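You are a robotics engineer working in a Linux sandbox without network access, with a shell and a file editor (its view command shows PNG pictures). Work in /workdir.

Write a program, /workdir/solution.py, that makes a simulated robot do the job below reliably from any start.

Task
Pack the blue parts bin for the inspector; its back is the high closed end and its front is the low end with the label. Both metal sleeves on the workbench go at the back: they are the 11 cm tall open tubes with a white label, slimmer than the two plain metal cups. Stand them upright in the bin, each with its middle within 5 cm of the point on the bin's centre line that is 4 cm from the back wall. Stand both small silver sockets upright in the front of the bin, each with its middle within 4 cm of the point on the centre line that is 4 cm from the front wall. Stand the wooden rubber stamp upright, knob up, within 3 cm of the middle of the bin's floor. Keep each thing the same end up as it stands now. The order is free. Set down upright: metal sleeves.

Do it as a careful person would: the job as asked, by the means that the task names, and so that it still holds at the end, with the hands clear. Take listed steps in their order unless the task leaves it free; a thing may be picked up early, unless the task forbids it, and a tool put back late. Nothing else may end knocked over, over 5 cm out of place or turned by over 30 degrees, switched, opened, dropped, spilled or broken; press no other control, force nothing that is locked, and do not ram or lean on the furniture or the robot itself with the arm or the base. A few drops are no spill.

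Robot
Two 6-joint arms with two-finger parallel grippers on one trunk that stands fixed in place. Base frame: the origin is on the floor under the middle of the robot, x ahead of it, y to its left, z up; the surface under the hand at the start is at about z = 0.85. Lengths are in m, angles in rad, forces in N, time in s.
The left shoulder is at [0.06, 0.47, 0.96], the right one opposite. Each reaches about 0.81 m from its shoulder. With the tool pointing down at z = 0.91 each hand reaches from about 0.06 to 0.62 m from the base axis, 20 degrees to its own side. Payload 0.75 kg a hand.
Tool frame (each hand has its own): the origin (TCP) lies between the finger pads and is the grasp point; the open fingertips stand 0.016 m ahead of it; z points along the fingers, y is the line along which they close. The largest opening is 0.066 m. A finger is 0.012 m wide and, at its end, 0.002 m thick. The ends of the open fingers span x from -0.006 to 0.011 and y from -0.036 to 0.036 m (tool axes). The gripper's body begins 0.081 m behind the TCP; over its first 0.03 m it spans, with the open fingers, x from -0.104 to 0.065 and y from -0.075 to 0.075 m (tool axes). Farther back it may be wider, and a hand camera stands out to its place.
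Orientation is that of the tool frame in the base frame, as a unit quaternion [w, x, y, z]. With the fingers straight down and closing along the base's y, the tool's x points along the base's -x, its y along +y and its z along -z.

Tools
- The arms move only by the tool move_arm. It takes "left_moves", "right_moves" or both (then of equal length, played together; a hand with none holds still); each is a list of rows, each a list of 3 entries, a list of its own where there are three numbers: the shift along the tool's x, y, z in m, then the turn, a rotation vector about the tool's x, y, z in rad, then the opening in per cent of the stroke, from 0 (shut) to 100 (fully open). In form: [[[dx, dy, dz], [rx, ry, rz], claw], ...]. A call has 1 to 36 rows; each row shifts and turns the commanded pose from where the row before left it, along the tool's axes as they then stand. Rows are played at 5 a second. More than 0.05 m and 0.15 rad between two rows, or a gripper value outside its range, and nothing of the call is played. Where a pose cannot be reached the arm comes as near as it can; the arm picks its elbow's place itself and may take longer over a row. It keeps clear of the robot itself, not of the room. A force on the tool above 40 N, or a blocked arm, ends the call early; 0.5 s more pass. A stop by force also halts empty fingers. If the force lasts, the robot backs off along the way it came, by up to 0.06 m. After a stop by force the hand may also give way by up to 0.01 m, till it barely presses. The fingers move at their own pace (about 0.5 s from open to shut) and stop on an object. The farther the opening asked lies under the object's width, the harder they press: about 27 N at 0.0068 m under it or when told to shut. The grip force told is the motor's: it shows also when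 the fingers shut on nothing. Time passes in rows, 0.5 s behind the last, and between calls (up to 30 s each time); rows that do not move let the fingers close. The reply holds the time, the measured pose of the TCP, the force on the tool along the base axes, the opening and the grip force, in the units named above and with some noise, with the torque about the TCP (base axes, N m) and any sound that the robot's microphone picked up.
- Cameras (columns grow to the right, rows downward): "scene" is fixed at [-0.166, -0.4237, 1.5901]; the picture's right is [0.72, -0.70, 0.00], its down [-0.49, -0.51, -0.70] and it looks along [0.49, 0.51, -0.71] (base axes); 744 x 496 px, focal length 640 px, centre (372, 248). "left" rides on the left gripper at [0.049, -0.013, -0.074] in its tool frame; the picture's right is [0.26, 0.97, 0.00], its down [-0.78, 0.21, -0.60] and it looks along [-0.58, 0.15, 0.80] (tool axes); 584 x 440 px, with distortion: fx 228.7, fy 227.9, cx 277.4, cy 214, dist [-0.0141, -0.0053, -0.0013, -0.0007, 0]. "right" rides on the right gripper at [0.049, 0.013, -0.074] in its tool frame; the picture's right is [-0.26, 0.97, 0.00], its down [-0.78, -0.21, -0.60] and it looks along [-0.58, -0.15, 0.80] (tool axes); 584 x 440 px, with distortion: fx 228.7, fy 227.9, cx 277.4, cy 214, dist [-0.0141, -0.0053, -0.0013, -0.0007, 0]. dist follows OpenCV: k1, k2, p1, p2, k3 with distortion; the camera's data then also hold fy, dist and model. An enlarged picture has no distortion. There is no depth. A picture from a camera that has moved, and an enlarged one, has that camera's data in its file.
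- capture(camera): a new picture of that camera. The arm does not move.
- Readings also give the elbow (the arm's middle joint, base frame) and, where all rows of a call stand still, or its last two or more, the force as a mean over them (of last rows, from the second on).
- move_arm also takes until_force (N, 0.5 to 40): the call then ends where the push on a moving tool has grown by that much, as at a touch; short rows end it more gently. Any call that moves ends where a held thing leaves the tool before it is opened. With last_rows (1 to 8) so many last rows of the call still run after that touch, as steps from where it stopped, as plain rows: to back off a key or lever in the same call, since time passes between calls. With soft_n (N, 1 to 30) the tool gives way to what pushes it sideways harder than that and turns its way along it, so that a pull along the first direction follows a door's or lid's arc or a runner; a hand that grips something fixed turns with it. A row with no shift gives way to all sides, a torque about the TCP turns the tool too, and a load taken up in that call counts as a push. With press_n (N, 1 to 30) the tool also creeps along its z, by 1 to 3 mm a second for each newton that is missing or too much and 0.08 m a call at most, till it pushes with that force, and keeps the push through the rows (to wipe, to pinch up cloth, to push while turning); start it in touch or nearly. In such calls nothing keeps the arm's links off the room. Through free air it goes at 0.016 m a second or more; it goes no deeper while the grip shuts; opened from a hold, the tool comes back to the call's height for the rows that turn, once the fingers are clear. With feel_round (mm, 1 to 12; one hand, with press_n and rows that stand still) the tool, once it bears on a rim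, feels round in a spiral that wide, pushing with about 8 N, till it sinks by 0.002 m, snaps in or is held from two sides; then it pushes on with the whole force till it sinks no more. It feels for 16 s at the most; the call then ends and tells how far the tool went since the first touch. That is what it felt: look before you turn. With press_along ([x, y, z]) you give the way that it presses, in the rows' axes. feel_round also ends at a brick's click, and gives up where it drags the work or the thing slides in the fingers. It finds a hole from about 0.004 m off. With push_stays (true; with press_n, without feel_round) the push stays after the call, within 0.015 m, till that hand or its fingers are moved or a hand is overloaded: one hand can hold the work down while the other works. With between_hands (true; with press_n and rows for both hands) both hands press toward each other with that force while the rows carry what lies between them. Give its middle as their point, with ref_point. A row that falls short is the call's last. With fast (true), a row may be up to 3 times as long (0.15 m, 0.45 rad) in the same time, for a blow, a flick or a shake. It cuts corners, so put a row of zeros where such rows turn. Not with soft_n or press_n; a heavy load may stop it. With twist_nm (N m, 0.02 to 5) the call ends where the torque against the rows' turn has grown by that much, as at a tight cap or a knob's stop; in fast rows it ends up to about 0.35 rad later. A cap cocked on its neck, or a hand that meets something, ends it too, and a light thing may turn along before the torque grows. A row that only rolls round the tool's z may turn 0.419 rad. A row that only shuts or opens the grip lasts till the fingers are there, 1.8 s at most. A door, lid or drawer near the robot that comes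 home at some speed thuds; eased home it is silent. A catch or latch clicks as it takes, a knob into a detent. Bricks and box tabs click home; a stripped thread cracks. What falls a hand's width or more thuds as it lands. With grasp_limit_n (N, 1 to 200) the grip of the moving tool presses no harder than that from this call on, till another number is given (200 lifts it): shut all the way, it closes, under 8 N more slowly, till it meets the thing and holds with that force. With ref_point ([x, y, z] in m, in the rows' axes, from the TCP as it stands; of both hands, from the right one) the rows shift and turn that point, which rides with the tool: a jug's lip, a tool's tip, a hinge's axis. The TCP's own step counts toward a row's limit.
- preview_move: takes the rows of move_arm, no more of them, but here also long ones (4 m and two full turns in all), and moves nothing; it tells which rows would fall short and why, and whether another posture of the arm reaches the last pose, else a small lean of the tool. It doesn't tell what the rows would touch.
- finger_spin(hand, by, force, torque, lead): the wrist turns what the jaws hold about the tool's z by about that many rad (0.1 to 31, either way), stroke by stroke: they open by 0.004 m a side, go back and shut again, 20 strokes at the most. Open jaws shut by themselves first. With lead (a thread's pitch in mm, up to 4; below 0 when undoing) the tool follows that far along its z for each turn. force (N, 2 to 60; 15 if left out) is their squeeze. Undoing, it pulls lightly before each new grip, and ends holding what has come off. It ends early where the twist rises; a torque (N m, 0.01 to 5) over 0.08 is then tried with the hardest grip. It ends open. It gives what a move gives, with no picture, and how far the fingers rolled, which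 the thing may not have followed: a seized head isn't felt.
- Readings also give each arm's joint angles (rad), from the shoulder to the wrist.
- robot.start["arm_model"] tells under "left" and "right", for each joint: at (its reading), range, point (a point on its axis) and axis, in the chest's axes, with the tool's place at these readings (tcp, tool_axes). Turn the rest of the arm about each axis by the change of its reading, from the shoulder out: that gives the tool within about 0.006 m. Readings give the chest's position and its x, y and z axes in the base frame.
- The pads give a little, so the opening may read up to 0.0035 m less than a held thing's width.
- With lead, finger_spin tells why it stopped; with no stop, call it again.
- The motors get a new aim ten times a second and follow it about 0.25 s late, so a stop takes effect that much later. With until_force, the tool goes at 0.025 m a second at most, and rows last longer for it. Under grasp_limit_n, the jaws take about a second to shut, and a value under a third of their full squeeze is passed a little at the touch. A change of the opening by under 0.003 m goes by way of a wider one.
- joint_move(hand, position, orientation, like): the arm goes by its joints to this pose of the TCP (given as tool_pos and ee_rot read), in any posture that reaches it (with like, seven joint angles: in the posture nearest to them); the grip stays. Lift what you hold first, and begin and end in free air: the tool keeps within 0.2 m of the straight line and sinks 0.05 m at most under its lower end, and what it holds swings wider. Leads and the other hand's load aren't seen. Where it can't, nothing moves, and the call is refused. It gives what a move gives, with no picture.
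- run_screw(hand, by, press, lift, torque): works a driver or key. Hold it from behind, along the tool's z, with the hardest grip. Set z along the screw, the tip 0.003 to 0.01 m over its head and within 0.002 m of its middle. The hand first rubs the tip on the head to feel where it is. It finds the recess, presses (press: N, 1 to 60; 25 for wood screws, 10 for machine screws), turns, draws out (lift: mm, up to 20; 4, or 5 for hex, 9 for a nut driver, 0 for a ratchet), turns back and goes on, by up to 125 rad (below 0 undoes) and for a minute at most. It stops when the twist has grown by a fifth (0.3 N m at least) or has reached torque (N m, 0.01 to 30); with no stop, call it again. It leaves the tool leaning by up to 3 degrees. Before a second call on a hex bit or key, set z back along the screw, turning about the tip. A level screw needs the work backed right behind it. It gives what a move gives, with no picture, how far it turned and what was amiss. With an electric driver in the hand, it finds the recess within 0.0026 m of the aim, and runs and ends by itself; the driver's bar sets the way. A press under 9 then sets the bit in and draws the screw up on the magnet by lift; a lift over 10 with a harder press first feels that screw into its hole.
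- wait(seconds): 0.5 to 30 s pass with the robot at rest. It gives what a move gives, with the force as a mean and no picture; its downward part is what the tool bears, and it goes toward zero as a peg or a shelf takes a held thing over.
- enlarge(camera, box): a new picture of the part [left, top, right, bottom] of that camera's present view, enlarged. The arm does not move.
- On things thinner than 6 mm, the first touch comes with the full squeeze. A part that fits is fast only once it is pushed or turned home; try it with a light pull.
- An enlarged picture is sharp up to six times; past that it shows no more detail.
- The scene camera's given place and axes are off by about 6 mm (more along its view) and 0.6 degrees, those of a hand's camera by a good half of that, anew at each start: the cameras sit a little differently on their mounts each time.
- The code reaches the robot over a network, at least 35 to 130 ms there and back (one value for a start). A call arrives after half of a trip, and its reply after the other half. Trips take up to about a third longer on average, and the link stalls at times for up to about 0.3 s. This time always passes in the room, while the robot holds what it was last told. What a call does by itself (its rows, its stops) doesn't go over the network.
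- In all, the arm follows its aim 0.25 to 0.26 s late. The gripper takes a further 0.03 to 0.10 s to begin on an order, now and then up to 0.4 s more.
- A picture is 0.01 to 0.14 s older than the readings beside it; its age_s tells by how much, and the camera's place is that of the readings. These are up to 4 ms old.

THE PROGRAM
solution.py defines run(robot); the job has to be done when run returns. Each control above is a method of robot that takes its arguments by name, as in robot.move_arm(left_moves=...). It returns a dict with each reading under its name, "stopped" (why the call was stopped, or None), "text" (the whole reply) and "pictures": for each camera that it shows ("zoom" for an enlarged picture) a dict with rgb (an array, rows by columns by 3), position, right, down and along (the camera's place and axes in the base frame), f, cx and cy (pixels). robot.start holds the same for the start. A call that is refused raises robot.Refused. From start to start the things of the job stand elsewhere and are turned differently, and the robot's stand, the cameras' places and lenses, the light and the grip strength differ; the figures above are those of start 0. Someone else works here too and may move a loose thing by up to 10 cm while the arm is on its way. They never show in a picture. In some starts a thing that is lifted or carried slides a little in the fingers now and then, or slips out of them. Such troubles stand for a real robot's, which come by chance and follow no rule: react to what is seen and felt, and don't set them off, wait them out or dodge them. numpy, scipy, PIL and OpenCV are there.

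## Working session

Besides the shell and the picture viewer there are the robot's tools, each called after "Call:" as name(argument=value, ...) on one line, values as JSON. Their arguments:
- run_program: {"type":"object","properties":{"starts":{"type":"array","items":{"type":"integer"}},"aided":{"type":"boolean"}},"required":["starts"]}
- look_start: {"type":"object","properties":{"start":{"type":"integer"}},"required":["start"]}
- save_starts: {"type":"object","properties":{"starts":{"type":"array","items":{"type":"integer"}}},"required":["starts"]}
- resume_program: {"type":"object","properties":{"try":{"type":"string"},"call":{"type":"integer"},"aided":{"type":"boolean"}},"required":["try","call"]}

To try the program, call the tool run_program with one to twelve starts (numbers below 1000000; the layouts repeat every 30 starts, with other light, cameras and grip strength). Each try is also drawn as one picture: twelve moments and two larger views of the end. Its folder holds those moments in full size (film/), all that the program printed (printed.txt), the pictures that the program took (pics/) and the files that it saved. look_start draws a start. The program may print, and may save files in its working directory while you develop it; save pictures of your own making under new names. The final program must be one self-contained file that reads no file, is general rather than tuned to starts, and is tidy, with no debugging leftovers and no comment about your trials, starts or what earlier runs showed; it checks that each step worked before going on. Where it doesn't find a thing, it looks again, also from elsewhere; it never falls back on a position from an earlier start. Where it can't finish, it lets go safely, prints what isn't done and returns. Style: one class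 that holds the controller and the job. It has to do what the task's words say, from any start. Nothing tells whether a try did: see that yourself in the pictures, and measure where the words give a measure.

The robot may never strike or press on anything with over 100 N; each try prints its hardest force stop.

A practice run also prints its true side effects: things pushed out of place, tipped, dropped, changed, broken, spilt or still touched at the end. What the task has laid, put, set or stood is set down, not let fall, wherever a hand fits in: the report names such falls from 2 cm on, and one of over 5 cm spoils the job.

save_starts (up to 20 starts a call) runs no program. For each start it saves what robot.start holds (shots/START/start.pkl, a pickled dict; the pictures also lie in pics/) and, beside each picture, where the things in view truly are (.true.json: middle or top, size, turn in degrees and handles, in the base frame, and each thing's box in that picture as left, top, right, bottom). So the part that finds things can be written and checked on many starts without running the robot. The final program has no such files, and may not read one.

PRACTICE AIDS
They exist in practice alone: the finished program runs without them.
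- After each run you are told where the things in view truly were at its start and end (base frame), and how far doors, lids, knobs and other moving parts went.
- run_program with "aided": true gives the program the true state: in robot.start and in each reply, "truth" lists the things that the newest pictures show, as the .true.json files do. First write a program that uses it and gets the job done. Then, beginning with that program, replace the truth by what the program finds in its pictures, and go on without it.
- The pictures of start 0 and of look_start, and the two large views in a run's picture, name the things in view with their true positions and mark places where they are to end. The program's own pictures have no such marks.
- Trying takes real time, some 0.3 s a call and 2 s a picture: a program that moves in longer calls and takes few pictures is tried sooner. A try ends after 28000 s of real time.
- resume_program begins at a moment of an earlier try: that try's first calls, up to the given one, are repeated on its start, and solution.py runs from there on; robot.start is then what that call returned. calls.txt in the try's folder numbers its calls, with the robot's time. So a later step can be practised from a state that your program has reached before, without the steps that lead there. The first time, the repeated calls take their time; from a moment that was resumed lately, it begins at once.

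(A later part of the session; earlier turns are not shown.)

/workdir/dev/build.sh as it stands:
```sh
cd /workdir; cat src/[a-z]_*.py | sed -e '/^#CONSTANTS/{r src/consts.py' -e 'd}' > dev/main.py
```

```bash
cd /workdir && sh dev/build.sh && sed -n 1,520p dev/main.py
```

```text
"""Pack the blue parts bin: sleeves at the back, sockets in front, stamp in the middle.

Poses are 4 x 4 matrices in the base frame. The bin's own frame has its origin on the
bench under the bin's middle, x toward its back wall and z up.
"""
from functools import cache
from itertools import product
from types import SimpleNamespace

import cv2
import numpy as np
from scipy.spatial.transform import Rotation

# The robot.
HANDS = ("left", "right")
SIDE = {"left": 1.0, "right": -1.0}
SHOULDER = {hand: np.array([0.06, 0.47 * SIDE[hand], 0.96]) for hand in HANDS}
UPPER_ARM, FOREARM, WRIST_TO_TCP = 0.3059, 0.3, 0.1997
STROKE = 0.066
TOOL_DOWN = np.diag([-1.0, 1.0, -1.0, 1.0])
WRIST_TO_TOOL = np.array([[0, 0, 1, WRIST_TO_TCP], [0, 1, 0, 0], [-1, 0, 0, 0], [0, 0, 0, 1.0]])
DEAD_BAND = np.array([0.0016, 0.009, 0.004, 0.0016, 0.002, 0.002])  # the part made up for, rad
TOUCHING, PRESSING = 4.4, 6.8  # torques that hold a shoulder up, its friction included, N m

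# What the calibration estimates, as parts of one vector, and how well it is known at first.
OFFSETS = {"left": slice(0, 6), "right": slice(6, 12)}
STAND = {"left": slice(12, 18), "right": slice(18, 24)}
MOUNT = {"left": slice(24, 30), "right": slice(30, 36), "scene": slice(36, 42)}
BIN = slice(42, 45)
FIRST_DOUBT = np.array([0.02, 0.007, 0.008, 0.04, 0.035, 0.05] * 2
                       + [0.004, 0.003, 0.002, 0.005, 0.005, 0.001] * 2
                       + [0.003, 0.003, 0.006, 0.005, 0.005, 0.005] * 2
                       + [0.005, 0.005, 0.01, 0.01, 0.01, 0.01] + [0.05, 0.05, 0.3])
VIEW_SLACK = np.array([0.0007] * 3 + [0.0025] * 3)

# The bench and the bin. Lengths and widths are halves.
BENCH = 0.85
BIN_HEIGHT, BIN_FRONT_HEIGHT, BIN_FLOOR = 0.123, 0.0645, 0.004
BIN_TOP, BIN_BOTTOM, BIN_INSIDE = (0.1175, 0.0742), (0.1143, 0.0716), (0.1088, 0.0665)
BENCH_AREA = ((0.16, 0.78), (-0.68, 0.68))  # what is searched, in x and y
BIN_MOUTH, BIN_LIP, BIN_POST = (0.113, 0.0705), 0.009, 0.009

# The gripper, in tool axes. A finger's sections: z, its x range, its y range beyond the gap.
FINGER = ((0.0165, (-0.003, 0.01), (-0.001, 0.003)),
          (-0.025, (-0.017, 0.018), (0.002, 0.021)),
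          (-0.05, (-0.03, 0.028), (0.005, 0.027)),
          (-0.069, (-0.02, 0.02), (0.005, 0.027)))
# The corners of an open finger's silhouette in the hand camera.
FINGER_CORNERS = np.array([[-0.0158, 0.0364, -0.025], [-0.0014, 0.0325, 0.0162],
                           [0.0089, 0.0326, 0.0162], [0.0163, 0.0535, -0.025]])
PAD_X = 0.0037
# The body's parts: a half width along y, and a profile in x and z.
BODY = ((0.075, ((-0.038, -0.095), (-0.02, -0.069), (0.02, -0.069), (0.03, -0.095))),
        (0.022, ((-0.042, -0.085), (-0.043, -0.113), (-0.06, -0.113), (-0.106, -0.094),
                 (-0.118, -0.115), (-0.08, -0.14))),
        (0.026, ((0.044, -0.072), (0.056, -0.069), (0.066, -0.08), (0.064, -0.11))),
        (0.04, ((-0.045, -0.14), (-0.04, -0.24))),
        (0.04, ((0.035, -0.12), (0.04, -0.24))))

# The things: radius and height. A thing's frame has its origin in its foot and z along it.
SIZE = {"socket": (0.009, 0.028), "sleeve": (0.0293, 0.11), "stamp": (0.0162, 0.078),
        "cup": (0.036, 0.12), "housing": (0.055, 0.29)}
STAMP_BASE = (0.0307, 0.0147, 0.015)  # half length, half width, height
KNOB_HEIGHT = 0.0605
LABEL_EDGES, LABEL_ARC = (0.07, 0.09), 1.1  # heights on a sleeve, and the angle round it
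GROOVE, HEX_CORNER, SQUARE_CORNER = 0.01, 0.0076, 0.0067  # a socket's: a height and two radii
COUNT = {"housing": 1, "sleeve": 2, "cup": 2, "stamp": 1, "socket": 2}
CONVINCING = {"housing": 0.37, "sleeve": 0.47, "cup": 0.35, "stamp": 0.38, "socket": 0.42}
CLOSE_PROOF, MARK_PROOF = 0.52, 0.15  # in enlarged views: of a thing, and of which end is which
# The gain in likeness that proves a slide in the fingers, and the further gain per rad of swing.
SLIDE_PROOF = {"sleeve": (0.03, 0.5), "stamp": (0.1, 0.2), "socket": (0.14, 0.5)}

# Where they are to stand: a point on the bin's centre line and the distance allowed from it.
GOAL = {"socket": (-0.0705, 0.04), "stamp": (0.0, 0.03), "sleeve": (0.0705, 0.05)}
SLOTS = {"socket": ((-0.075, -0.066, -0.056), np.arange(-4, 5) * 0.007),
         "stamp": ((-0.016, -0.008), (-0.011, 0, 0.011)), "sleeve": ((0.045, 0.05), (-0.034, 0.034))}

# Ways to hold them, the deepest first: a height on the thing, its z in the tool, and a cost.
HOLDS = {"socket": ((0.013, 0.008, 0), (0.015, 0.01, 4), (0.017, 0.0125, 14)),
         "stamp": ((KNOB_HEIGHT, -0.013, 0), (KNOB_HEIGHT, -0.004, 3), (KNOB_HEIGHT, 0.006, 14)),
         "sleeve": ((0.078, 0.005, 0), (0.086, 0.005, 1.5), (0.094, 0.006, 5))}
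OPEN_GAP = {"socket": 0.033, "stamp": 0.048, "sleeve": STROKE}
HEADINGS = np.radians(np.arange(0, 360, 15))
PITCHES = np.radians([-55, -45, -35, -27, -20, -14, -9, -4, 0, 3, 7, 13, 22, 35, 45, 55])
RIGHTING_PITCHES = np.radians([-110, -90, -70, -50, -40, 40, 50, 70, 90, 110])
CARRY = 0.165  # how high things are carried
REGRIP = 10.0  # the cost of setting a thing down on the way

# Stations from which a hand camera looks at a point: see BinPacker.viewpoint.
OVERVIEW = (((0.33, 0.33), (0.42, 0.95, -0.6, 0.0)), ((0.33, 0.38), (0.46, 0.95, 0.0, 0.0)),
            ((0.36, 0.22), (0.5, 0.85, 0.1, -0.7)), ((0.3, 0.12), (0.5, 0.75, 0.0, 0.0)))
ROUND_THE_BIN = ((0.55, 0.8, 0.25, -1.7), (0.56, 0.66, 0.0, -0.8), (0.55, 0.76, -0.35, 0.0),
                 (0.56, 0.7, 0.0, 1.9), (0.42, 0.95, 0.0, 1.0), (0.44, 0.95, 0.45, 0.0))
ROUND_A_SPOT = ((0.5, 0.75, 0.3, -0.6), (0.56, 0.62, 0.0, 0.0), (0.5, 0.75, -0.3, 0.6))


def shift(x=0.0, y=0.0, z=0.0):
    """Pose that only shifts; arrays give a stack of poses."""
    offset = np.stack(np.broadcast_arrays(x, y, z), -1)
    pose = np.tile(np.eye(4), offset.shape[:-1] + (1, 1))
    pose[..., :3, 3] = offset
    return pose


def turn(axis, angle):
    """Pose that only turns about "x", "y" or "z"; an array gives a stack of poses."""
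    i, j = {"x": (1, 2), "y": (2, 0), "z": (0, 1)}[axis]
    pose = np.tile(np.eye(4), np.shape(angle) + (1, 1))
    pose[..., i, i] = pose[..., j, j] = np.cos(angle)
    pose[..., j, i] = np.sin(angle)
    pose[..., i, j] = -np.sin(angle)
    return pose


def nudge(six):
    """Pose from a shift and a rotation vector."""
    six = np.asarray(six, float)
    pose = shift(six[..., 0], six[..., 1], six[..., 2])
    pose[..., :3, :3] = Rotation.from_rotvec(six[..., 3:]).as_matrix()
    return pose


def step_between(first, second):
    """Shift and rotation vector from one pose to another, in the first one's axes."""
    change = np.linalg.inv(first) @ second
    return np.r_[change[:3, 3], Rotation.from_matrix(change[:3, :3]).as_rotvec()]


def carry_points(pose, points):
    """Points given in a pose's axes, in the outer frame."""
    return points @ np.swapaxes(pose[..., :3, :3], -1, -2) + pose[..., None, :3, 3]


def unit(vectors):
    return vectors / (np.linalg.norm(vectors, axis=-1, keepdims=True) + 1e-12)


def sample(image, pixels):
    """Interpolated values of an image at a 2-D array of pixel positions; zero outside."""
    return cv2.remap(image, pixels.astype(np.float32), None, cv2.INTER_LINEAR)


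def blueness(rgb):
    return (rgb[..., 2] - rgb[..., 0]) / (rgb[..., 2] + rgb[..., 0] + 20.0)


def is_wood(rgb):
    red, green, blue = np.moveaxis(rgb + 5.0, -1, 0)
    return (red > 1.13 * green) & (red < 1.9 * green) & (green > 1.2 * blue)


class BinPacker:
    """The controller and the job."""

    def __init__(self, robot):
        self.robot = robot
        self.readings = robot.start
        self.aim = {hand: self.read_pose(hand) for hand in HANDS}
        self.opening = {hand: 100.0 for hand in HANDS}
        self.lead = {hand: np.zeros(6) for hand in HANDS}
        self.last_way = {hand: np.zeros(6) for hand in HANDS}
        self.told_mount = {
            hand: np.linalg.inv(self.aim[hand]) @ self.told_pose(robot.start["pictures"][hand])
            for hand in HANDS}
        self.estimate = np.zeros(len(FIRST_DOUBT))
        self.doubt = np.diag(FIRST_DOUBT ** 2)
        self.shape = self.bin_shape()
        self.things = []
        self.first_views = []
        self.work_area = None

    # ------------------------------------------------------------------ kinematics

    @staticmethod
    def forward(hand, joints):
        """Tool pose at these joint angles."""
        q = np.moveaxis(joints, -1, 0)
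        return (shift(*SHOULDER[hand]) @ turn("z", q[0]) @ turn("y", q[1]) @ shift(UPPER_ARM)
                @ turn("y", q[2]) @ shift(FOREARM) @ turn("x", q[3]) @ turn("y", q[4])
                @ turn("x", q[5]) @ WRIST_TO_TOOL)

    @staticmethod
    def wrist(hand, pose):
        """The wrist's place, from the shoulder."""
        return pose[..., :3, 3] - WRIST_TO_TCP * pose[..., :3, 2] - SHOULDER[hand]

    def stretch(self, hand, pose):
        return np.linalg.norm(self.wrist(hand, pose), axis=-1)

    def joints(self, hand, pose):
        """Joint angles for a tool pose, with the elbow up."""
        wrist = self.wrist(hand, pose)
        span = np.clip(np.linalg.norm(wrist, axis=-1), 0.02, UPPER_ARM + FOREARM - 1e-6)
        heading = np.arctan2(wrist[..., 1], wrist[..., 0])
        rise = np.arctan2(wrist[..., 2], np.hypot(wrist[..., 0], wrist[..., 1]))
        spare = UPPER_ARM ** 2 - FOREARM ** 2
        upper = rise + np.arccos((span ** 2 + spare) / (2 * UPPER_ARM * span))
        fore = rise - np.arccos((span ** 2 - spare) / (2 * FOREARM * span))
        rest = turn("y", fore) @ turn("z", -heading) @ pose @ np.linalg.inv(WRIST_TO_TOOL)
        return np.stack([heading, -upper, upper - fore,
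                         np.arctan2(rest[..., 1, 0], -rest[..., 2, 0]),
                         np.arccos(np.clip(rest[..., 0, 0], -1, 1)),
                         np.arctan2(rest[..., 0, 1], rest[..., 0, 2])], -1)

    def within_limits(self, hand, pose):
        """Whether the joints keep clear of their ends and of the straight wrist."""
        q = np.moveaxis(self.motors_for(hand, pose), -1, 0)
        return ((q[2] < 2.5) & (abs(q[3]) < 1.3) & (q[4] > 0.4) & (q[4] < 2.12)
                & (abs(q[5]) < 2.85))

    def read_pose(self, hand):
        """Tool pose as the motors tell it."""
        w, x, y, z = self.readings[f"{hand}_ee_rot"]
        pose = shift(*self.readings[f"{hand}_tool_pos"])
        pose[:3, :3] = Rotation.from_quat([x, y, z, w]).as_matrix()
        return pose

    @staticmethod
    def stand(hand, estimate):
        """How an arm as a whole sits off its told place."""
        return shift(*SHOULDER[hand]) @ nudge(estimate[STAND[hand]]) @ shift(*-SHOULDER[hand])

    def true_pose(self, hand, motors, estimate):
        """Where the tool truly is when the motors read these angles."""
        return self.stand(hand, estimate) @ self.forward(hand, motors + estimate[OFFSETS[hand]])

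    def motors_for(self, hand, pose):
        """What the motors read when the tool truly is at this pose."""
        pose = np.linalg.inv(self.stand(hand, self.estimate)) @ pose
        return self.joints(hand, pose) - self.estimate[OFFSETS[hand]]

    def motors(self, hand):
        return self.joints(hand, self.read_pose(hand))

    def tool_pose(self, hand):
        return self.true_pose(hand, self.motors(hand), self.estimate)

    def gap(self, hand):
        return self.readings[f"{hand}_finger_gap"]

    def support(self, hand):
        """The torque about the shoulder with which the hand is pushed up."""
        lever = self.read_pose(hand)[:3, 3] - SHOULDER[hand]
        force, torque = self.readings[f"{hand}_wrist_force"], self.readings[f"{hand}_ft_torque"]
        return (np.cross(lever, force) + torque) @ -turn("z", self.motors(hand)[0])[:3, 1]

    # ---------------------------------------------------------------------- motion

    def between(self, hand, first, last, parts):
        """Poses along a straight way; the wrist rolls the way round that its range allows."""
        tilt = np.cross(first[:3, 2], last[:3, 2])
        tilt = unit(tilt) * np.arctan2(np.linalg.norm(tilt), first[:3, 2] @ last[:3, 2])
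        poses = np.tile(first, (len(parts), 1, 1))
        poses[:, :3, 3] += np.outer(parts, last[:3, 3] - first[:3, 3])
        poses[:, :3, :3] = Rotation.from_rotvec(np.outer(parts, tilt)).as_matrix() @ first[:3, :3]
        start, end = self.joints(hand, first)[5], self.joints(hand, last)[5]
        return poses @ turn("z", start + parts * (end - start) - self.joints(hand, poses)[:, 5])

    def play(self, hand, aims, speed, **options):
        """Send the arm through these commanded poses. True if it went all the way."""
        rows = []
        for aim in aims:
            for count in range(1, 400):
                poses = self.between(hand, self.aim[hand], aim, np.linspace(0, 1, count + 1))
                steps = np.array([step_between(*pair) for pair in zip(poses, poses[1:])])
                length, angle = np.linalg.norm(steps.reshape(-1, 2, 3), axis=2).max(0)
                if length <= speed / 5 and angle <= min(0.14, 0.03 + 0.6 * speed):
                    break
            rows += [[step[:3].tolist(), step[3:].tolist(), self.opening[hand]] for step in steps]
            self.aim[hand] = aim
        for begin in range(0, len(rows), 36):
            self.readings = self.robot.move_arm(**{f"{hand}_moves": rows[begin:begin + 36]},
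                                                **options)
            if self.readings["stopped"] or "out of reach" in self.readings["text"]:
                self.aim[hand] = self.read_pose(hand)
                self.lead[hand], self.last_way[hand] = np.zeros((2, 6))
                return False
        return True

    def travel(self, hand, *poses, speed=0.22, **options):
        """Go through these true poses, to within a centimetre or two."""
        way = np.vstack([self.motors(hand), self.motors_for(hand, np.array(poses))])
        self.lead[hand], self.last_way[hand] = np.zeros(6), np.sign(way[-1] - way[-2])
        return self.play(hand, self.forward(hand, way[1:]), speed, **options)

    def creep(self, hand, pose, speed=0.03):
        """One slow step to a true pose nearby. True if it was not stopped.

        The command leads by what the last step missed, and by the friction of joints that reverse.
        """
        now, goal = self.motors(hand), self.motors_for(hand, pose)
        missed = self.joints(hand, self.aim[hand]) - self.lead[hand] - now
        way = np.where(abs(goal - now) > DEAD_BAND, np.sign(goal - now), self.last_way[hand])
        lead = self.lead[hand] + 0.7 * missed + (way - self.last_way[hand]) * DEAD_BAND
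        self.lead[hand], self.last_way[hand] = np.clip(lead, -0.06, 0.06), way
        return self.play(hand, [self.forward(hand, goal + self.lead[hand])], speed)

    def relax(self, hand, lead):
        """Stop pressing: command the pose that the hand has got to, with a lead fit for free air."""
        self.lead[hand] = lead
        self.play(hand, [self.forward(hand, self.motors(hand) + lead)], 0.03)

    def set_gap(self, hand, gap):
        """Open or shut the fingers with the arm at rest."""
        self.opening[hand] = float(np.clip(100 * gap / STROKE, 0, 100))
        self.play(hand, [self.aim[hand]] * 3, 0.05)

    def park(self, hand):
        """Lift the empty hand and take it out of the way of the other."""
        pose = shift(0.27, 0.5 * SIDE[hand], 1.14) @ TOOL_DOWN
        if np.linalg.norm((self.tool_pose(hand) - pose)[:3, 3]) > 0.05:
            self.rise(hand)
            self.opening[hand] = 100.0
            self.cruise(hand, pose)

    def make_ready(self, hand):
        """Park the other hand and raise this one."""
        self.park(HANDS[1 - HANDS.index(hand)])
        self.rise(hand)

    def cruise(self, hand, pose, speed=0.22):
        """Travel above the things, swerving back and up where a tall one is near the way."""
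        start = self.tool_pose(hand)
        length, angle = np.linalg.norm(step_between(start, pose).reshape(2, 3), axis=1)
        parts = np.linspace(0, 1, 3 + int(max(length / 0.08, angle / 0.27)))[1:-1]
        way = self.eased(hand, self.between(hand, start, pose, parts))
        for _ in range(8):
            way[self.hand_room(way) < 0.02, :3, 3] += (-0.012, 0, 0.004)
        return self.travel(hand, *self.eased(hand, way), pose, speed=speed)

    def rise(self, hand, height=1.06):
        """Take the hand up to where it clears the bin and the things."""
        pose = self.tool_pose(hand)
        if pose[2, 3] < height - 0.02:
            self.travel(hand, self.eased(hand, shift(z=height - pose[2, 3]) @ pose))

    def eased(self, hand, pose, pivot=(0.0, 0.0, 0.0), limit=0.58):
        """The pose leant outward, about a point of the tool, till the arm reaches it."""
        centre = carry_points(pose, np.asarray(pivot)[..., None, :])[..., 0, :]
        inward = SHOULDER[hand] + self.estimate[STAND[hand]][:3] - centre
        lever = self.wrist(hand, pose) + SHOULDER[hand] - centre
        far, long = np.linalg.norm(inward, axis=-1), np.linalg.norm(lever, axis=-1)
        now = np.arccos(np.clip((inward * lever).sum(-1) / (far * long), -1, 1))
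        most = np.arccos(np.clip((far ** 2 + long ** 2 - limit ** 2) / (2 * far * long), -1, 1))
        lean = unit(np.cross(lever, inward)) * np.maximum(now - most, 0)[..., None]
        swing = Rotation.from_rotvec(lean.reshape(-1, 3)).as_matrix().reshape(lean.shape + (3,))
        eased = pose.copy()
        eased[..., :3, 3] -= centre
        eased[..., :3, :] = swing @ eased[..., :3, :]
        eased[..., :3, 3] += centre
        return eased

    # -------------------------------------------------------------------- pictures

    @staticmethod
    def told_pose(picture):
        """A camera's pose as it comes with its picture."""
        left, _, right = np.linalg.svd(
            np.column_stack([picture["right"], picture["down"], picture["along"]]))
        pose = shift(*picture["position"])
        pose[:3, :3] = left @ right
        return pose

    def make_view(self, camera, picture):
        """A picture with all that is needed to relate its pixels to the room."""
        lens = np.array([[picture["f"], 0, picture["cx"] - 0.5],
                         [0, picture.get("fy", picture["f"]), picture["cy"] - 0.5], [0, 0, 1]])
        rgb = np.asarray(picture["rgb"], np.float32)
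        straight = cv2.initUndistortRectifyMap(
            lens, np.asarray(picture.get("dist", np.zeros(5)), float), None, lens,
            rgb.shape[1::-1], cv2.CV_32FC1)
        rgb = cv2.remap(rgb, *straight, cv2.INTER_CUBIC, borderMode=cv2.BORDER_REPLICATE)
        view = SimpleNamespace(camera=camera, rgb=rgb.clip(0, 255), focal=np.diag(lens)[:2],
                               centre=lens[:2, 2], told=self.told_pose(picture), slack=np.zeros(6),
                               edges=None)
        if camera in HANDS:
            view.joints = self.joints(camera, view.told @ np.linalg.inv(self.told_mount[camera]))
        view.pose = self.camera_pose(view, self.estimate)
        view.free = np.ones(view.rgb.shape[:2], np.float32)
        if camera in HANDS:
            for side in (-1, 1):
                outline = self.project(view, self.finger_outline(self.gap(camera)) * [1, side, 1],
                                       self.told_mount[camera] @ nudge(self.estimate[MOUNT[camera]]))
                for part in (outline[:8], outline[4:]):
                    cv2.fillConvexPoly(view.free, cv2.convexHull(part.round().astype(np.int32)), 0)
        return view

    @staticmethod
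    def finger_outline(gap):
        """Corners of the cross-sections of the finger at +y, from its tip back."""
        return np.array([[x, gap / 2 + y, z] for z, xs, ys in FINGER for x in xs for y in ys])

    def look(self, camera, box=None):
        """Take a picture, or an enlarged part of one."""
        if box is None:
            return self.make_view(camera, self.robot.capture(camera=camera)["pictures"][camera])
        reply = self.robot.enlarge(camera=camera, box=[int(edge) for edge in box])
        return self.make_view(camera, reply["pictures"]["zoom"])

    def camera_pose(self, view, estimate):
        """Where a view's camera truly was, going by a calibration."""
        pose = view.told
        if view.camera in HANDS:
            pose = self.true_pose(view.camera, view.joints, estimate) @ self.told_mount[view.camera]
        return pose @ nudge(estimate[MOUNT[view.camera]])

    @staticmethod
    def project(view, points, pose=None):
        """Pixel positions of points; those behind the camera land outside the picture."""
        pose = view.pose if pose is None else pose
        local = (points - pose[:3, 3]) @ pose[:3, :3]
        flat = local[..., :2] / np.maximum(local[..., 2:], 1e-4)
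        return np.clip(flat, -20, 20) * view.focal + view.centre

    def viewpoint(self, hand, target, span, rise, swing, roll):
        """Tool pose that has a point well in the hand camera's view.

        The wrist lies `span` from the shoulder, `rise` above level and `swing` to the side
        of the line to the point; `roll` is the last joint's angle.
        """
        away = target - SHOULDER[hand]
        heading = np.arctan2(away[1], away[0]) + swing * SIDE[hand]
        wrist = (shift(*SHOULDER[hand]) @ turn("z", heading) @ turn("y", -rise) @ shift(span))[:3, 3]
        frame = shift(*wrist) @ TOOL_DOWN
        sight = np.array([0.049 - 0.2 * (np.linalg.norm(target - wrist) - 0.125), 0,
                          np.linalg.norm(target - wrist)])
        for _ in range(6):
            frame = frame @ turn("z", roll - self.joints(hand, frame @ shift(z=WRIST_TO_TCP))[5])
            wanted = unit((target - wrist) @ frame[:3, :3])
            frame = frame @ nudge(np.r_[0, 0, 0, np.cross(unit(sight), wanted)])
        return frame @ shift(z=WRIST_TO_TCP)

    # --------------------------------------------------------- the bin, calibration

    def match_fingers(self, view, brightness, mount, reach):
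        """Points on the open fingers' edges, where they are found, and the edges' normals."""
        parts = np.linspace(0.2, 0.8, 8)[:, None, None]
        corners = np.array([FINGER_CORNERS, (FINGER_CORNERS * [1, -1, 1])[::-1]])
        first, last = corners[:, :-1].reshape(-1, 3), corners[:, 1:].reshape(-1, 3)
        points, ahead = [(first + (parts + lead) * (last - first)).reshape(-1, 3) for lead in (0, 0.1)]
        pixels = self.project(view, points, mount)
        normals = unit((self.project(view, ahead, mount) - pixels)[:, ::-1] * [1, -1])
        steps = np.arange(-reach - 1, reach + 1.01, 0.125)
        line = sample(brightness, pixels[:, None] + steps[:, None] * normals[:, None])
        best = (line[:, 16:] - line[:, :-16]).argmax(1) + 8
        return points, pixels + steps[best, None] * normals, normals

    def calibrate_mount(self, hand, views):
        """Fit a hand camera's mount to the fingers, which stay dark in all of its views."""
        views = [view for view in views if view.camera == hand]
        brightness = np.percentile([view.rgb.mean(2) for view in views], 75, axis=0).astype(np.float32)
        part = MOUNT[hand]
        certainty = np.diag(FIRST_DOUBT[part] ** -2.0)
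        for reach in (30, 20, 10, 5, 3, 3):
            mounts = self.told_mount[hand] @ nudge(self.estimate[part] + 1e-6 * np.eye(7, 6, -1))
            points, found, normals = self.match_fingers(views[0], brightness, mounts[0], reach)
            miss, *moved = [((self.project(views[0], points, mount) - found) * normals).sum(1)
                            for mount in mounts]
            slope = (np.array(moved) - miss) / 1e-6
            trust = 0.08 / ((reach / 6) ** 2 + miss ** 2)
            self.doubt[part, part] = np.linalg.inv((slope * trust) @ slope.T + certainty)
            self.estimate[part] -= self.doubt[part, part] @ (
                (slope * trust) @ miss + certainty @ self.estimate[part])

    @staticmethod
    def bin_frame(place):
        return shift(place[..., 0], place[..., 1], BENCH) @ turn("z", place[..., 2])

    @property
    def bin_pose(self):
        return self.bin_frame(self.estimate[BIN])

    @staticmethod
    def bin_shape():
        """The bin's outer faces, and points with directions along its edges."""
        def ring(half, z, front_radius=0.0095, back_radius=0.004):
            radius = np.repeat([front_radius, back_radius, back_radius, front_radius], 4)[:, None]
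            angles = np.radians([start + part for start in (180, 270, 0, 90)
                                 for part in (0, 30, 60, 90)])
            corners = np.repeat([[-1, -1], [1, -1], [1, 1], [-1, 1]], 4, 0) * np.subtract(half, radius)
            return np.c_[corners + radius * np.c_[np.cos(angles), np.sin(angles)], np.full(16, z)]

        top, foot = ring(BIN_TOP, BIN_HEIGHT), ring(BIN_BOTTOM, 0.001)
        floor = ring(BIN_INSIDE, BIN_FLOOR + 0.002, 0.015, 0.015)
        low = foot + (top - foot) * BIN_FRONT_HEIGHT / BIN_HEIGHT
        label = np.array([[-BIN_TOP[0], y, z] for y, z in
                          ((0.06, 0.062), (-0.06, 0.062), (-0.06, 0.026), (0.06, 0.026))])
        faces = [[foot[i], foot[i + 1], top[i + 1], top[i]] for i in range(15)]
        faces += [[foot[i], foot[i + 1], foot[14 - i], foot[15 - i]] for i in range(7)]
        faces += [[foot[15], foot[0], low[0], low[15]], [low[15], low[0], label[1], label[0]], label]
        lines = [(level[i], level[i + 1]) for level in (top, foot) for i in (3, 7, 11)]
        lines += [(low[15], low[0]), *zip(foot, top)]
        outer = len(lines)
        lines += [(floor[i], floor[(i + 1) % 16]) for i in (3, 7, 11, 15)]
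        points, along, on_floor = [], [], []
        for number, (first, last) in enumerate(lines):
            count = int(np.linalg.norm(last - first) / (0.006 if number < outer else 0.01))
            points += list(np.linspace(first, last, 2 * count + 1)[1::2])
            along += [unit(last - first)] * count
            on_floor += [number >= outer] * count
        return SimpleNamespace(faces=np.array(faces), points=np.array(points),
                               along=np.array(along), on_floor=np.array(on_floor))

    def bin_outline(self, view, frame):
        """Edge points of the bin that a view shows: numbers, pixels and outward normals."""
        shape = self.shape
        eye = (view.pose[:3, 3] - frame[:3, 3]) @ frame[:3, :3]
        rays = unit(shape.points - eye)
        aside = unit(np.cross(rays, shape.along))
        corners = shape.faces - eye
        fences = np.cross(corners, np.roll(corners, -1, 1))
        fences *= np.sign((fences[:, 0] * corners[:, 2]).sum(1))[:, None, None]
        one, other = [((fences @ (rays + way * aside).T) > 0).all(1).any(0) for way in (1e-5, -1e-5)]
        outward = np.where(one[:, None], -aside, aside)
        outward[shape.on_floor] = np.cross(shape.along[shape.on_floor], [0, 0, 1])
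        at_rim = shape.points + rays * ((BIN_HEIGHT - shape.points[:, 2]) / rays[:, 2])[:, None]
        seen = (one != other) | (shape.on_floor & (abs(at_rim[:, :2]) < [0.1, 0.06]).all(1))
        numbers = np.flatnonzero(seen)
        pixels, ahead, beside = [self.project(view, carry_points(frame, (shape.points + step)[seen]))
                                 for step in (0, 1e-4 * shape.along, 1e-4 * outward)]
```

```bash
cd /workdir && sed -n 520,830p dev/main.py
```

```text
                                 for step in (0, 1e-4 * shape.along, 1e-4 * outward)]
        normals = unit(1e4 * (ahead - pixels)[:, ::-1] * [1, -1])
        normals *= np.sign((normals * (beside - pixels)).sum(1))[:, None]
        inside = ((pixels > 2) & (pixels < np.subtract(view.free.shape[::-1], 3))).all(1)
        return numbers[inside], pixels[inside], normals[inside]

    def match_bin(self, view, reach):
        """Find the bin's edges within `reach` pixels of where they are expected."""
        numbers, pixels, normals = self.bin_outline(view, self.bin_pose)
        view.expected = 0
        if len(numbers) == 0:
            return numbers, pixels, normals
        on_floor = self.shape.on_floor[numbers]
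        view.expected = int(((sample(view.free, pixels[None])[0] > 0.99) & ~on_floor).sum())
        steps = np.arange(-reach - 3, reach + 3.01, 0.5)
        line = pixels[:, None] + steps[:, None] * normals[:, None]
        across = normals[:, None, ::-1] * [1, -1]
        colour = sum(sample(view.rgb, line + k * across) for k in (-1.2, 0, 1.2)) / 3
        free, blue = sample(view.free, line) > 0.99, blueness(colour)
        contrast = np.linalg.norm(colour[:, 7:-5] - colour[:, 5:-7], axis=2)
        contrast[on_floor] = (colour[on_floor, 4:-8] - colour[on_floor, 8:-4]).sum(2)
        fitting = ((blue[:, :-12] > np.maximum(blue[:, 12:] + 0.13, 0.1)) & (blue[:, 12:] < 0.15)
                   & (blue[:, 4:-8] - blue[:, 8:-4] > 0.05))
        fitting[on_floor] = (blue[on_floor, 12:] > 0.25) & (blue[on_floor, :-12] > 0.15) & (reach < 10)
        steps = steps[6:-6]
        merit = contrast * (fitting & free[:, :-12] & free[:, 12:]) * np.exp(-0.25 * (steps / reach) ** 2)
        row, best = np.arange(len(merit)), merit[:, 1:-1].argmax(1) + 1
        before, peak, after = [contrast[row, best + k] for k in (-1, 0, 1)]
        fine = np.clip(0.5 * (before - after) / np.minimum(before - 2 * peak + after, -1e-6), -1, 1)
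        found = pixels + (steps[best] + 0.5 * fine)[:, None] * normals
        good = merit[row, best] > 8
        return numbers[good], found[good], normals[good]

    def calibrate(self, views, reaches):
        """Fit joint offsets, camera mounts and the bin's place to the bin's edges.

        Each view's camera may also lie a little off the common model (its slack).
        """
        prior, certainty = self.estimate.copy(), np.linalg.inv(self.doubt)
        stiffness = np.diag(VIEW_SLACK ** -2.0)
        for reach in reaches:
            matches = [self.match_bin(view, reach) for view in views]
            for _ in range(2):
                total, pull = certainty.copy(), certainty @ (prior - self.estimate)
                terms = []
                for view, match in zip(views, matches):
                    weight, push = self.edge_forces(view, *match, reach)
                    effect = self.effect_on_view(view)
                    give = np.linalg.inv(weight + stiffness)
                    total += effect.T @ stiffness @ give @ weight @ effect
                    pull += effect.T @ stiffness @ give @ (push + weight @ view.slack)
                    terms.append((give @ (push + weight @ view.slack), give @ weight @ effect))
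                change = np.linalg.solve(total, pull)
                self.estimate = self.estimate + change
                for view, (alone, shared) in zip(views, terms):
                    view.slack = alone - shared @ change
                    view.pose = self.camera_pose(view, self.estimate) @ nudge(view.slack)
        self.doubt = np.linalg.inv(total)

    def edge_forces(self, view, numbers, found, normals, reach):
        """Normal equations for the move of a camera that lays the bin on its found edges."""
        points = carry_points(self.bin_pose, self.shape.points[numbers])
        poses = [view.pose, *(view.pose @ nudge(1e-6 * np.eye(6)))]
        miss, *moved = [((self.project(view, points, pose) - found) * normals).sum(1) for pose in poses]
        slope = (np.array(moved) - miss) / 1e-6
        allowed = 0.6 + 0.001 * view.focal[0] / np.linalg.norm(points - view.pose[:3, 3], axis=1)
        view.matched = int(((abs(miss) < allowed) & ~self.shape.on_floor[numbers]).sum())
        trust = 0.15 / ((reach / 6) ** 2 + miss ** 2)
        return (slope * trust) @ slope.T, -(slope * trust) @ miss

    def effect_on_view(self, view):
        """How each estimated number moves a camera against the bin."""
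        def relative(estimate):
            return np.linalg.inv(self.bin_frame(estimate[BIN])) @ self.camera_pose(view, estimate)

        effect, now = np.zeros((6, len(self.estimate))), relative(self.estimate)
        steps = 1e-6 * np.eye(len(self.estimate))
        parts = [part[view.camera] for part in (OFFSETS, STAND, MOUNT) if view.camera in part]
        for i in np.r_[(*parts, BIN)]:
            effect[:, i] = step_between(now, relative(self.estimate + steps[i])) / 1e-6
        return effect

    def bin_overlap(self, views, places):
        """For each place of the bin, how well its faces cover the blue of the views."""
        frames, total = self.bin_frame(places), np.zeros(len(places))
        faces = self.shape.faces[[3, 7, 11, 18, 22]]
        for view in views:
            shrink = 4
            votes = np.where(blueness(view.rgb) > 0.2, 1.0, -1.0) * view.free
            if view.camera == "scene":
                votes[(votes < 0) & (view.rgb.max(2) < 70)] = -0.3
            votes = cv2.resize(votes, None, fx=1 / shrink, fy=1 / shrink, interpolation=cv2.INTER_AREA)
            pixels = self.project(view, carry_points(frames, faces.reshape(-1, 3)))
            pixels = (((pixels + 0.5) / shrink - 0.5) * 16).astype(np.int32).reshape(len(places), -1, 4, 2)
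            distance = np.linalg.norm(frames[:, :3, 3].mean(0) - view.pose[:3, 3])
            area = (shrink * distance / view.focal[0]) ** 2
            for i, polygons in enumerate(pixels):
                cover = np.zeros(votes.shape, np.uint8)
                for polygon in polygons:
                    cv2.fillConvexPoly(cover, polygon, 1, shift=4)
                total[i] += votes[cover > 0].sum() * area
        return total / len(views)

    def search_bin(self, views):
        """The bin's rough place: x, y and heading."""
        places = np.array(list(product(np.arange(0.2, 0.61, 0.04), np.arange(-0.48, 0.49, 0.04),
                                       np.radians(np.arange(0, 180, 30)))))
        best = places[self.bin_overlap(views, places).argmax()]
        for step, turns in ((0.015, np.arange(0, 360, 10)), (0.005, np.r_[-9:10:3, 171:190:3])):
            span = step * np.arange(-2, 3)
            places = best + np.array(list(product(span, span, np.radians(turns))))
            best = places[self.bin_overlap(views, places).argmax()]
        return best

    # -------------------------------------------------------------- finding things

    @staticmethod
    def edge_field(view):
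        """Per pixel, the doubled direction of the edge there, times how clear it is."""
        if view.edges is None:
            image = cv2.GaussianBlur(np.sqrt(view.rgb + 20), None, 0.8)
            dx, dy = cv2.Sobel(image, -1, 1, 0) / 8, cv2.Sobel(image, -1, 0, 1) / 8
            xx, yy, xy = [cv2.GaussianBlur(term.mean(2), None, 0.7)
                          for term in (dx * dx, dy * dy, dx * dy)]
            strength = xx + yy + 0.08 ** 2
            free = cv2.erode(view.free, np.ones((5, 5)), borderValue=0)
            view.edges = np.dstack([free * (yy - xx) / strength, free * -2 * xy / strength, free])
        return view.edges

    @staticmethod
    def outline(kind, eyes):
        """Short pieces of a thing's outline as each eye sees it: middles and extents."""
        radius, height = SIZE[kind]
        angles = np.linspace(0, 2 * np.pi, 20, endpoint=False)[:, None]
        eyes, up = eyes[:, None], np.array([0, 0, 1.0])

        def circle(z, r, first, second):
            return (z * up + r * (np.cos(angles) * first + np.sin(angles) * second),
                    r * angles[1] * (np.cos(angles) * second - np.sin(angles) * first))

        if kind == "stamp":
            sight = unit(eyes - KNOB_HEIGHT * up)
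            level = unit(np.cross(sight, up + 0.001))
            pieces = [circle(KNOB_HEIGHT, radius, level, np.cross(sight, level))]
            halves = np.diag(STAMP_BASE) * [1, 1, 0.5]
            for axis, first, second in product(range(3), (-1, 1), (-1, 1)):
                faces = np.array([first * halves[axis - 1], second * halves[axis - 2]])
                middle = halves[2] + faces.sum(0)
                on_outline = ((eyes - middle) @ faces.T).prod(-1, keepdims=True) < 0
                points = middle + np.linspace(-1, 1, 9 - 2 * axis)[1::2, None] * halves[axis]
                past_knob = np.linalg.norm(np.cross(unit(eyes - points), KNOB_HEIGHT * up - points),
                                           axis=-1, keepdims=True) > radius
                pieces.append((points, (on_outline & past_knob) * 1.2 * halves[axis] / len(points)))
        else:
            pieces = []
            for z, outward in ((0, -1), (height, 1)):
                points, extents = circle(z, radius - 0.0008, *np.eye(3)[:2])
                near = ((eyes - points) * points)[..., :2].sum(-1, keepdims=True) > 0
                end_on = outward * (eyes[..., 2:] - z) > 0
                pieces.append((points, extents * np.where(end_on, 1, 0.4 * near)))
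            distance = np.linalg.norm(eyes[..., :2], axis=-1, keepdims=True)
            toward, part = unit(eyes * [1, 1, 0]), np.minimum(radius / distance, 1)
            for side in (-1, 1):
                foot = radius * (part * toward + side * np.sqrt(1 - part ** 2) * np.cross(up, toward))
                pieces.append((foot + np.linspace(0, height * up, 11)[1::2],
                               0.6 * height / 5 * up * (part < 1)))
        pieces = [np.broadcast_arrays(points, extents, eyes)[:2] for points, extents in pieces]
        return [np.concatenate(column, 1) for column in zip(*pieces)]

    @staticmethod
    def marks(kind, eyes):
        """Like `outline`, for what tells a thing's ends apart: a label, or a groove and holes."""
        radius, height = SIZE[kind]
        if kind == "sleeve":
            rings = [(radius, z, np.linspace(0, LABEL_ARC, 9), 0) for z in LABEL_EDGES]
        else:
            rings = [(r, z, np.linspace(0, 2 * np.pi, sides + 1), facing) for r, z, sides, facing in
                     ((radius, GROOVE, 16, 0), (HEX_CORNER, height, 6, 1), (SQUARE_CORNER, 0, 4, -1))]
        pieces = []
        for (r, z, angles, facing), part in product(rings, (0.2, 0.5, 0.8)):
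            corners = np.c_[r * np.cos(angles), r * np.sin(angles), np.full(len(angles), z)]
            sides = np.diff(corners, axis=0)
            points = corners[:-1] + part * sides
            normals = (0, 0, facing) if facing else unit(points * [1, 1, 0])
            seen = (unit(eyes[:, None] - points) * normals).sum(-1, keepdims=True) > 0.25
            pieces.append(np.broadcast_arrays(points, seen * sides / 3))
        return [np.concatenate(column, 1) for column in zip(*pieces)]

    def hidden(self, view, kind, points):
        """Whether the bin or another thing hides these points on a thing of this kind."""
        to_bin = np.linalg.inv(self.bin_pose)
        eye = (to_bin @ view.pose)[:3, 3]
        rays = carry_points(to_bin, points) - eye
        hidden = np.zeros(len(points), bool)
        for axis, side in product((0, 1), (-1, 1)):
            part = (side * BIN_TOP[axis] - eye[axis]) / (rays[:, axis] + 1e-9)
            hit = eye + part[:, None] * rays
            wall = BIN_FRONT_HEIGHT if (axis, side) == (0, -1) else BIN_HEIGHT
            hidden |= (part > 0) & (part < 1) & (abs(hit[:, 1 - axis]) < BIN_TOP[1 - axis]) & (hit[:, 2] < wall)
        rays = points - view.pose[:3, 3]
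        ranges = np.linalg.norm(rays, axis=1, keepdims=True)
        for thing in self.things:
            if thing.found:
                radius, height = SIZE[thing.kind]
                balls = (thing.pose[:3, 3] - view.pose[:3, 3]
                         + np.outer(np.linspace(0.15, 0.85, 4) * height, thing.pose[:3, 2]))
                along = rays @ balls.T / ranges
                behind = ((along < ranges) & ((balls ** 2).sum(1) - along ** 2 < radius ** 2)).any(1)
                if thing.kind == kind:
                    off_axis = carry_points(np.linalg.inv(thing.pose), points)[:, :2]
                    behind &= np.linalg.norm(off_axis, axis=1) > 1.5 * radius
                hidden |= behind
        return hidden

    def colours_at(self, view, points):
        """What a view shows at these points; black where they lie outside it."""
        pixels = self.project(view, points).round().astype(int)
        inside = np.clip(pixels, 0, np.subtract(view.free.shape[::-1], 1))
        return view.rgb[inside[:, 1], inside[:, 0]] * (inside == pixels).all(1, keepdims=True)

    def likeness(self, views, kind, poses, lines=None):
        """For each pose, how well the views show such a thing there: 0 is not at all, 1 fully."""
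        total, weight = np.zeros(len(poses)), np.zeros(len(poses))
        heads = poses[:, :3, 3] + poses[:, :3, 2] * 0.8 * SIZE[kind][1]
        colours = np.array([self.colours_at(view, heads) for view in views])
        fitting = is_wood(colours) if kind == "stamp" else np.ones(colours.shape[:2], bool)
        for view, colour, fits in zip(views, colours, fitting):
            shown = np.flatnonzero(colour.any(1) & fitting.any(0))
            shown = shown[~self.hidden(view, kind, heads[shown])]
            for batch in np.array_split(shown, len(shown) // 4000 + 1) if len(shown) else ():
                local = np.linalg.inv(view.pose) @ poses[batch]
                eyes = -(local[:, None, :3, 3] @ local[:, :3, :3])[:, 0]
                points, extents = (lines or self.outline)(kind, eyes)
                points, extents = carry_points(local, points), extents @ local[:, :3, :3].mT
                depth = np.maximum(points[..., 2:], 0.01)
                flat = points[..., :2] / depth
                dx, dy = np.moveaxis((extents[..., :2] - flat * extents[..., 2:]) / depth * view.focal, -1, 0)
                length = np.hypot(dx, dy) + 1e-9
                edge = sample(self.edge_field(view), flat * view.focal + view.centre)
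                fit = (((dx * dx - dy * dy) * edge[..., 0] + 2 * dx * dy * edge[..., 1]) / length).sum(1)
                total[batch] += fit * fits[batch]
                weight[batch] += (length * edge[..., 2]).sum(1)
        return total / (weight + 800 * SIZE[kind][0] * np.sqrt(len(views)))

    def refine(self, views, kind, pose, axes, steps):
        """The likeliest pose nearby and its likeness.

        `steps` are the first shifts and turns to try along and about the frame `axes`.
        """
        trials = np.array(list(product(*[(0, -step, step) if step else (0,) for step in steps])))
        for size in np.repeat(0.5 ** np.arange(5), 2):
            poses = axes @ nudge(size * trials) @ np.linalg.inv(axes) @ pose
            likeness = self.likeness(views, kind, poses)
            pose = poses[likeness.argmax()]
        return pose, likeness.max()

    @staticmethod
    def middle(kind, pose):
        return pose[:3, 3] + pose[:3, 2] * SIZE[kind][1] / 2

    @staticmethod
    def end_for_end(kind):
        """The move, in a thing's own axes, that swaps its ends."""
        return shift(z=SIZE[kind][1]) @ turn("y", np.pi)

    @staticmethod
    def postures(kind, fallen):
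        """The ways that a thing can stand, or lie, with its middle over the origin."""
        radius, height = SIZE[kind]
        if not fallen:
            return turn("z", HEADINGS[:12 if kind == "stamp" else 1])
        flat = turn("x", np.pi / 2) @ shift(z=-height / 2)
        if kind == "stamp":
            propped = shift(z=0.024) @ turn("y", 1.83) @ shift(z=-height / 2)
            return np.concatenate([turn("z", HEADINGS) @ pose
                                   for pose in (shift(z=STAMP_BASE[1]) @ flat, propped)])
        return turn("z", np.arange(0, np.pi, 0.26 if kind == "socket" else 0.13)) @ shift(z=radius) @ flat

    def search(self, views, kind, centre, reach, fallen=False):
        """The likeliest places of such things near a point: likeness and pose, the best first."""
        radius, height = SIZE[kind]
        step = 0.003 if kind == "socket" else 0.006
        x, y = np.meshgrid(*[np.arange(max(low, middle - reach), min(high, middle + reach), step)
                             for (low, high), middle in zip(BENCH_AREA, centre)])
        places = shift(x.ravel(), y.ravel())
        places[:, 2, 3] = self.ground(places)
        postures = self.postures(kind, fallen)
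        scores = np.array([self.likeness(views, kind, places @ posture) for posture in postures])
        sightings = []
        for _ in range(min(len(places) // 60, 20 if fallen else 6)):
            posture, place = np.unravel_index(scores.argmax(), scores.shape)
            steps = [step / 2, step / 2, 0, 0, 0, 0.08 * (len(postures) > 1)]
            pose, likeness = self.refine(
                views, kind, places[place] @ postures[posture], places[place], steps)
            sightings.append((likeness, pose))
            scores[:, np.linalg.norm((places - places[place])[:, :2, 3], axis=1) < 1.7 * radius] = -1
        return sorted(sightings, key=lambda sighting: -sighting[0])

    # -------------------------------------------------------------------- planning

    @cache
    def hand_points(self, gap):
        """Points all over the gripper, in tool axes."""
        def along(corners, spacing):
            corners = np.asarray(corners)
            counts = np.linalg.norm(np.diff(corners, axis=0), axis=1) // spacing + 1
            return np.concatenate([np.linspace(first, last, int(count), endpoint=False) for
                                   first, last, count in zip(corners, corners[1:], counts)]
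                                  + [corners[-1:]])

        finger = np.concatenate([along(self.finger_outline(gap)[i::4], 0.011) for i in range(4)])
```

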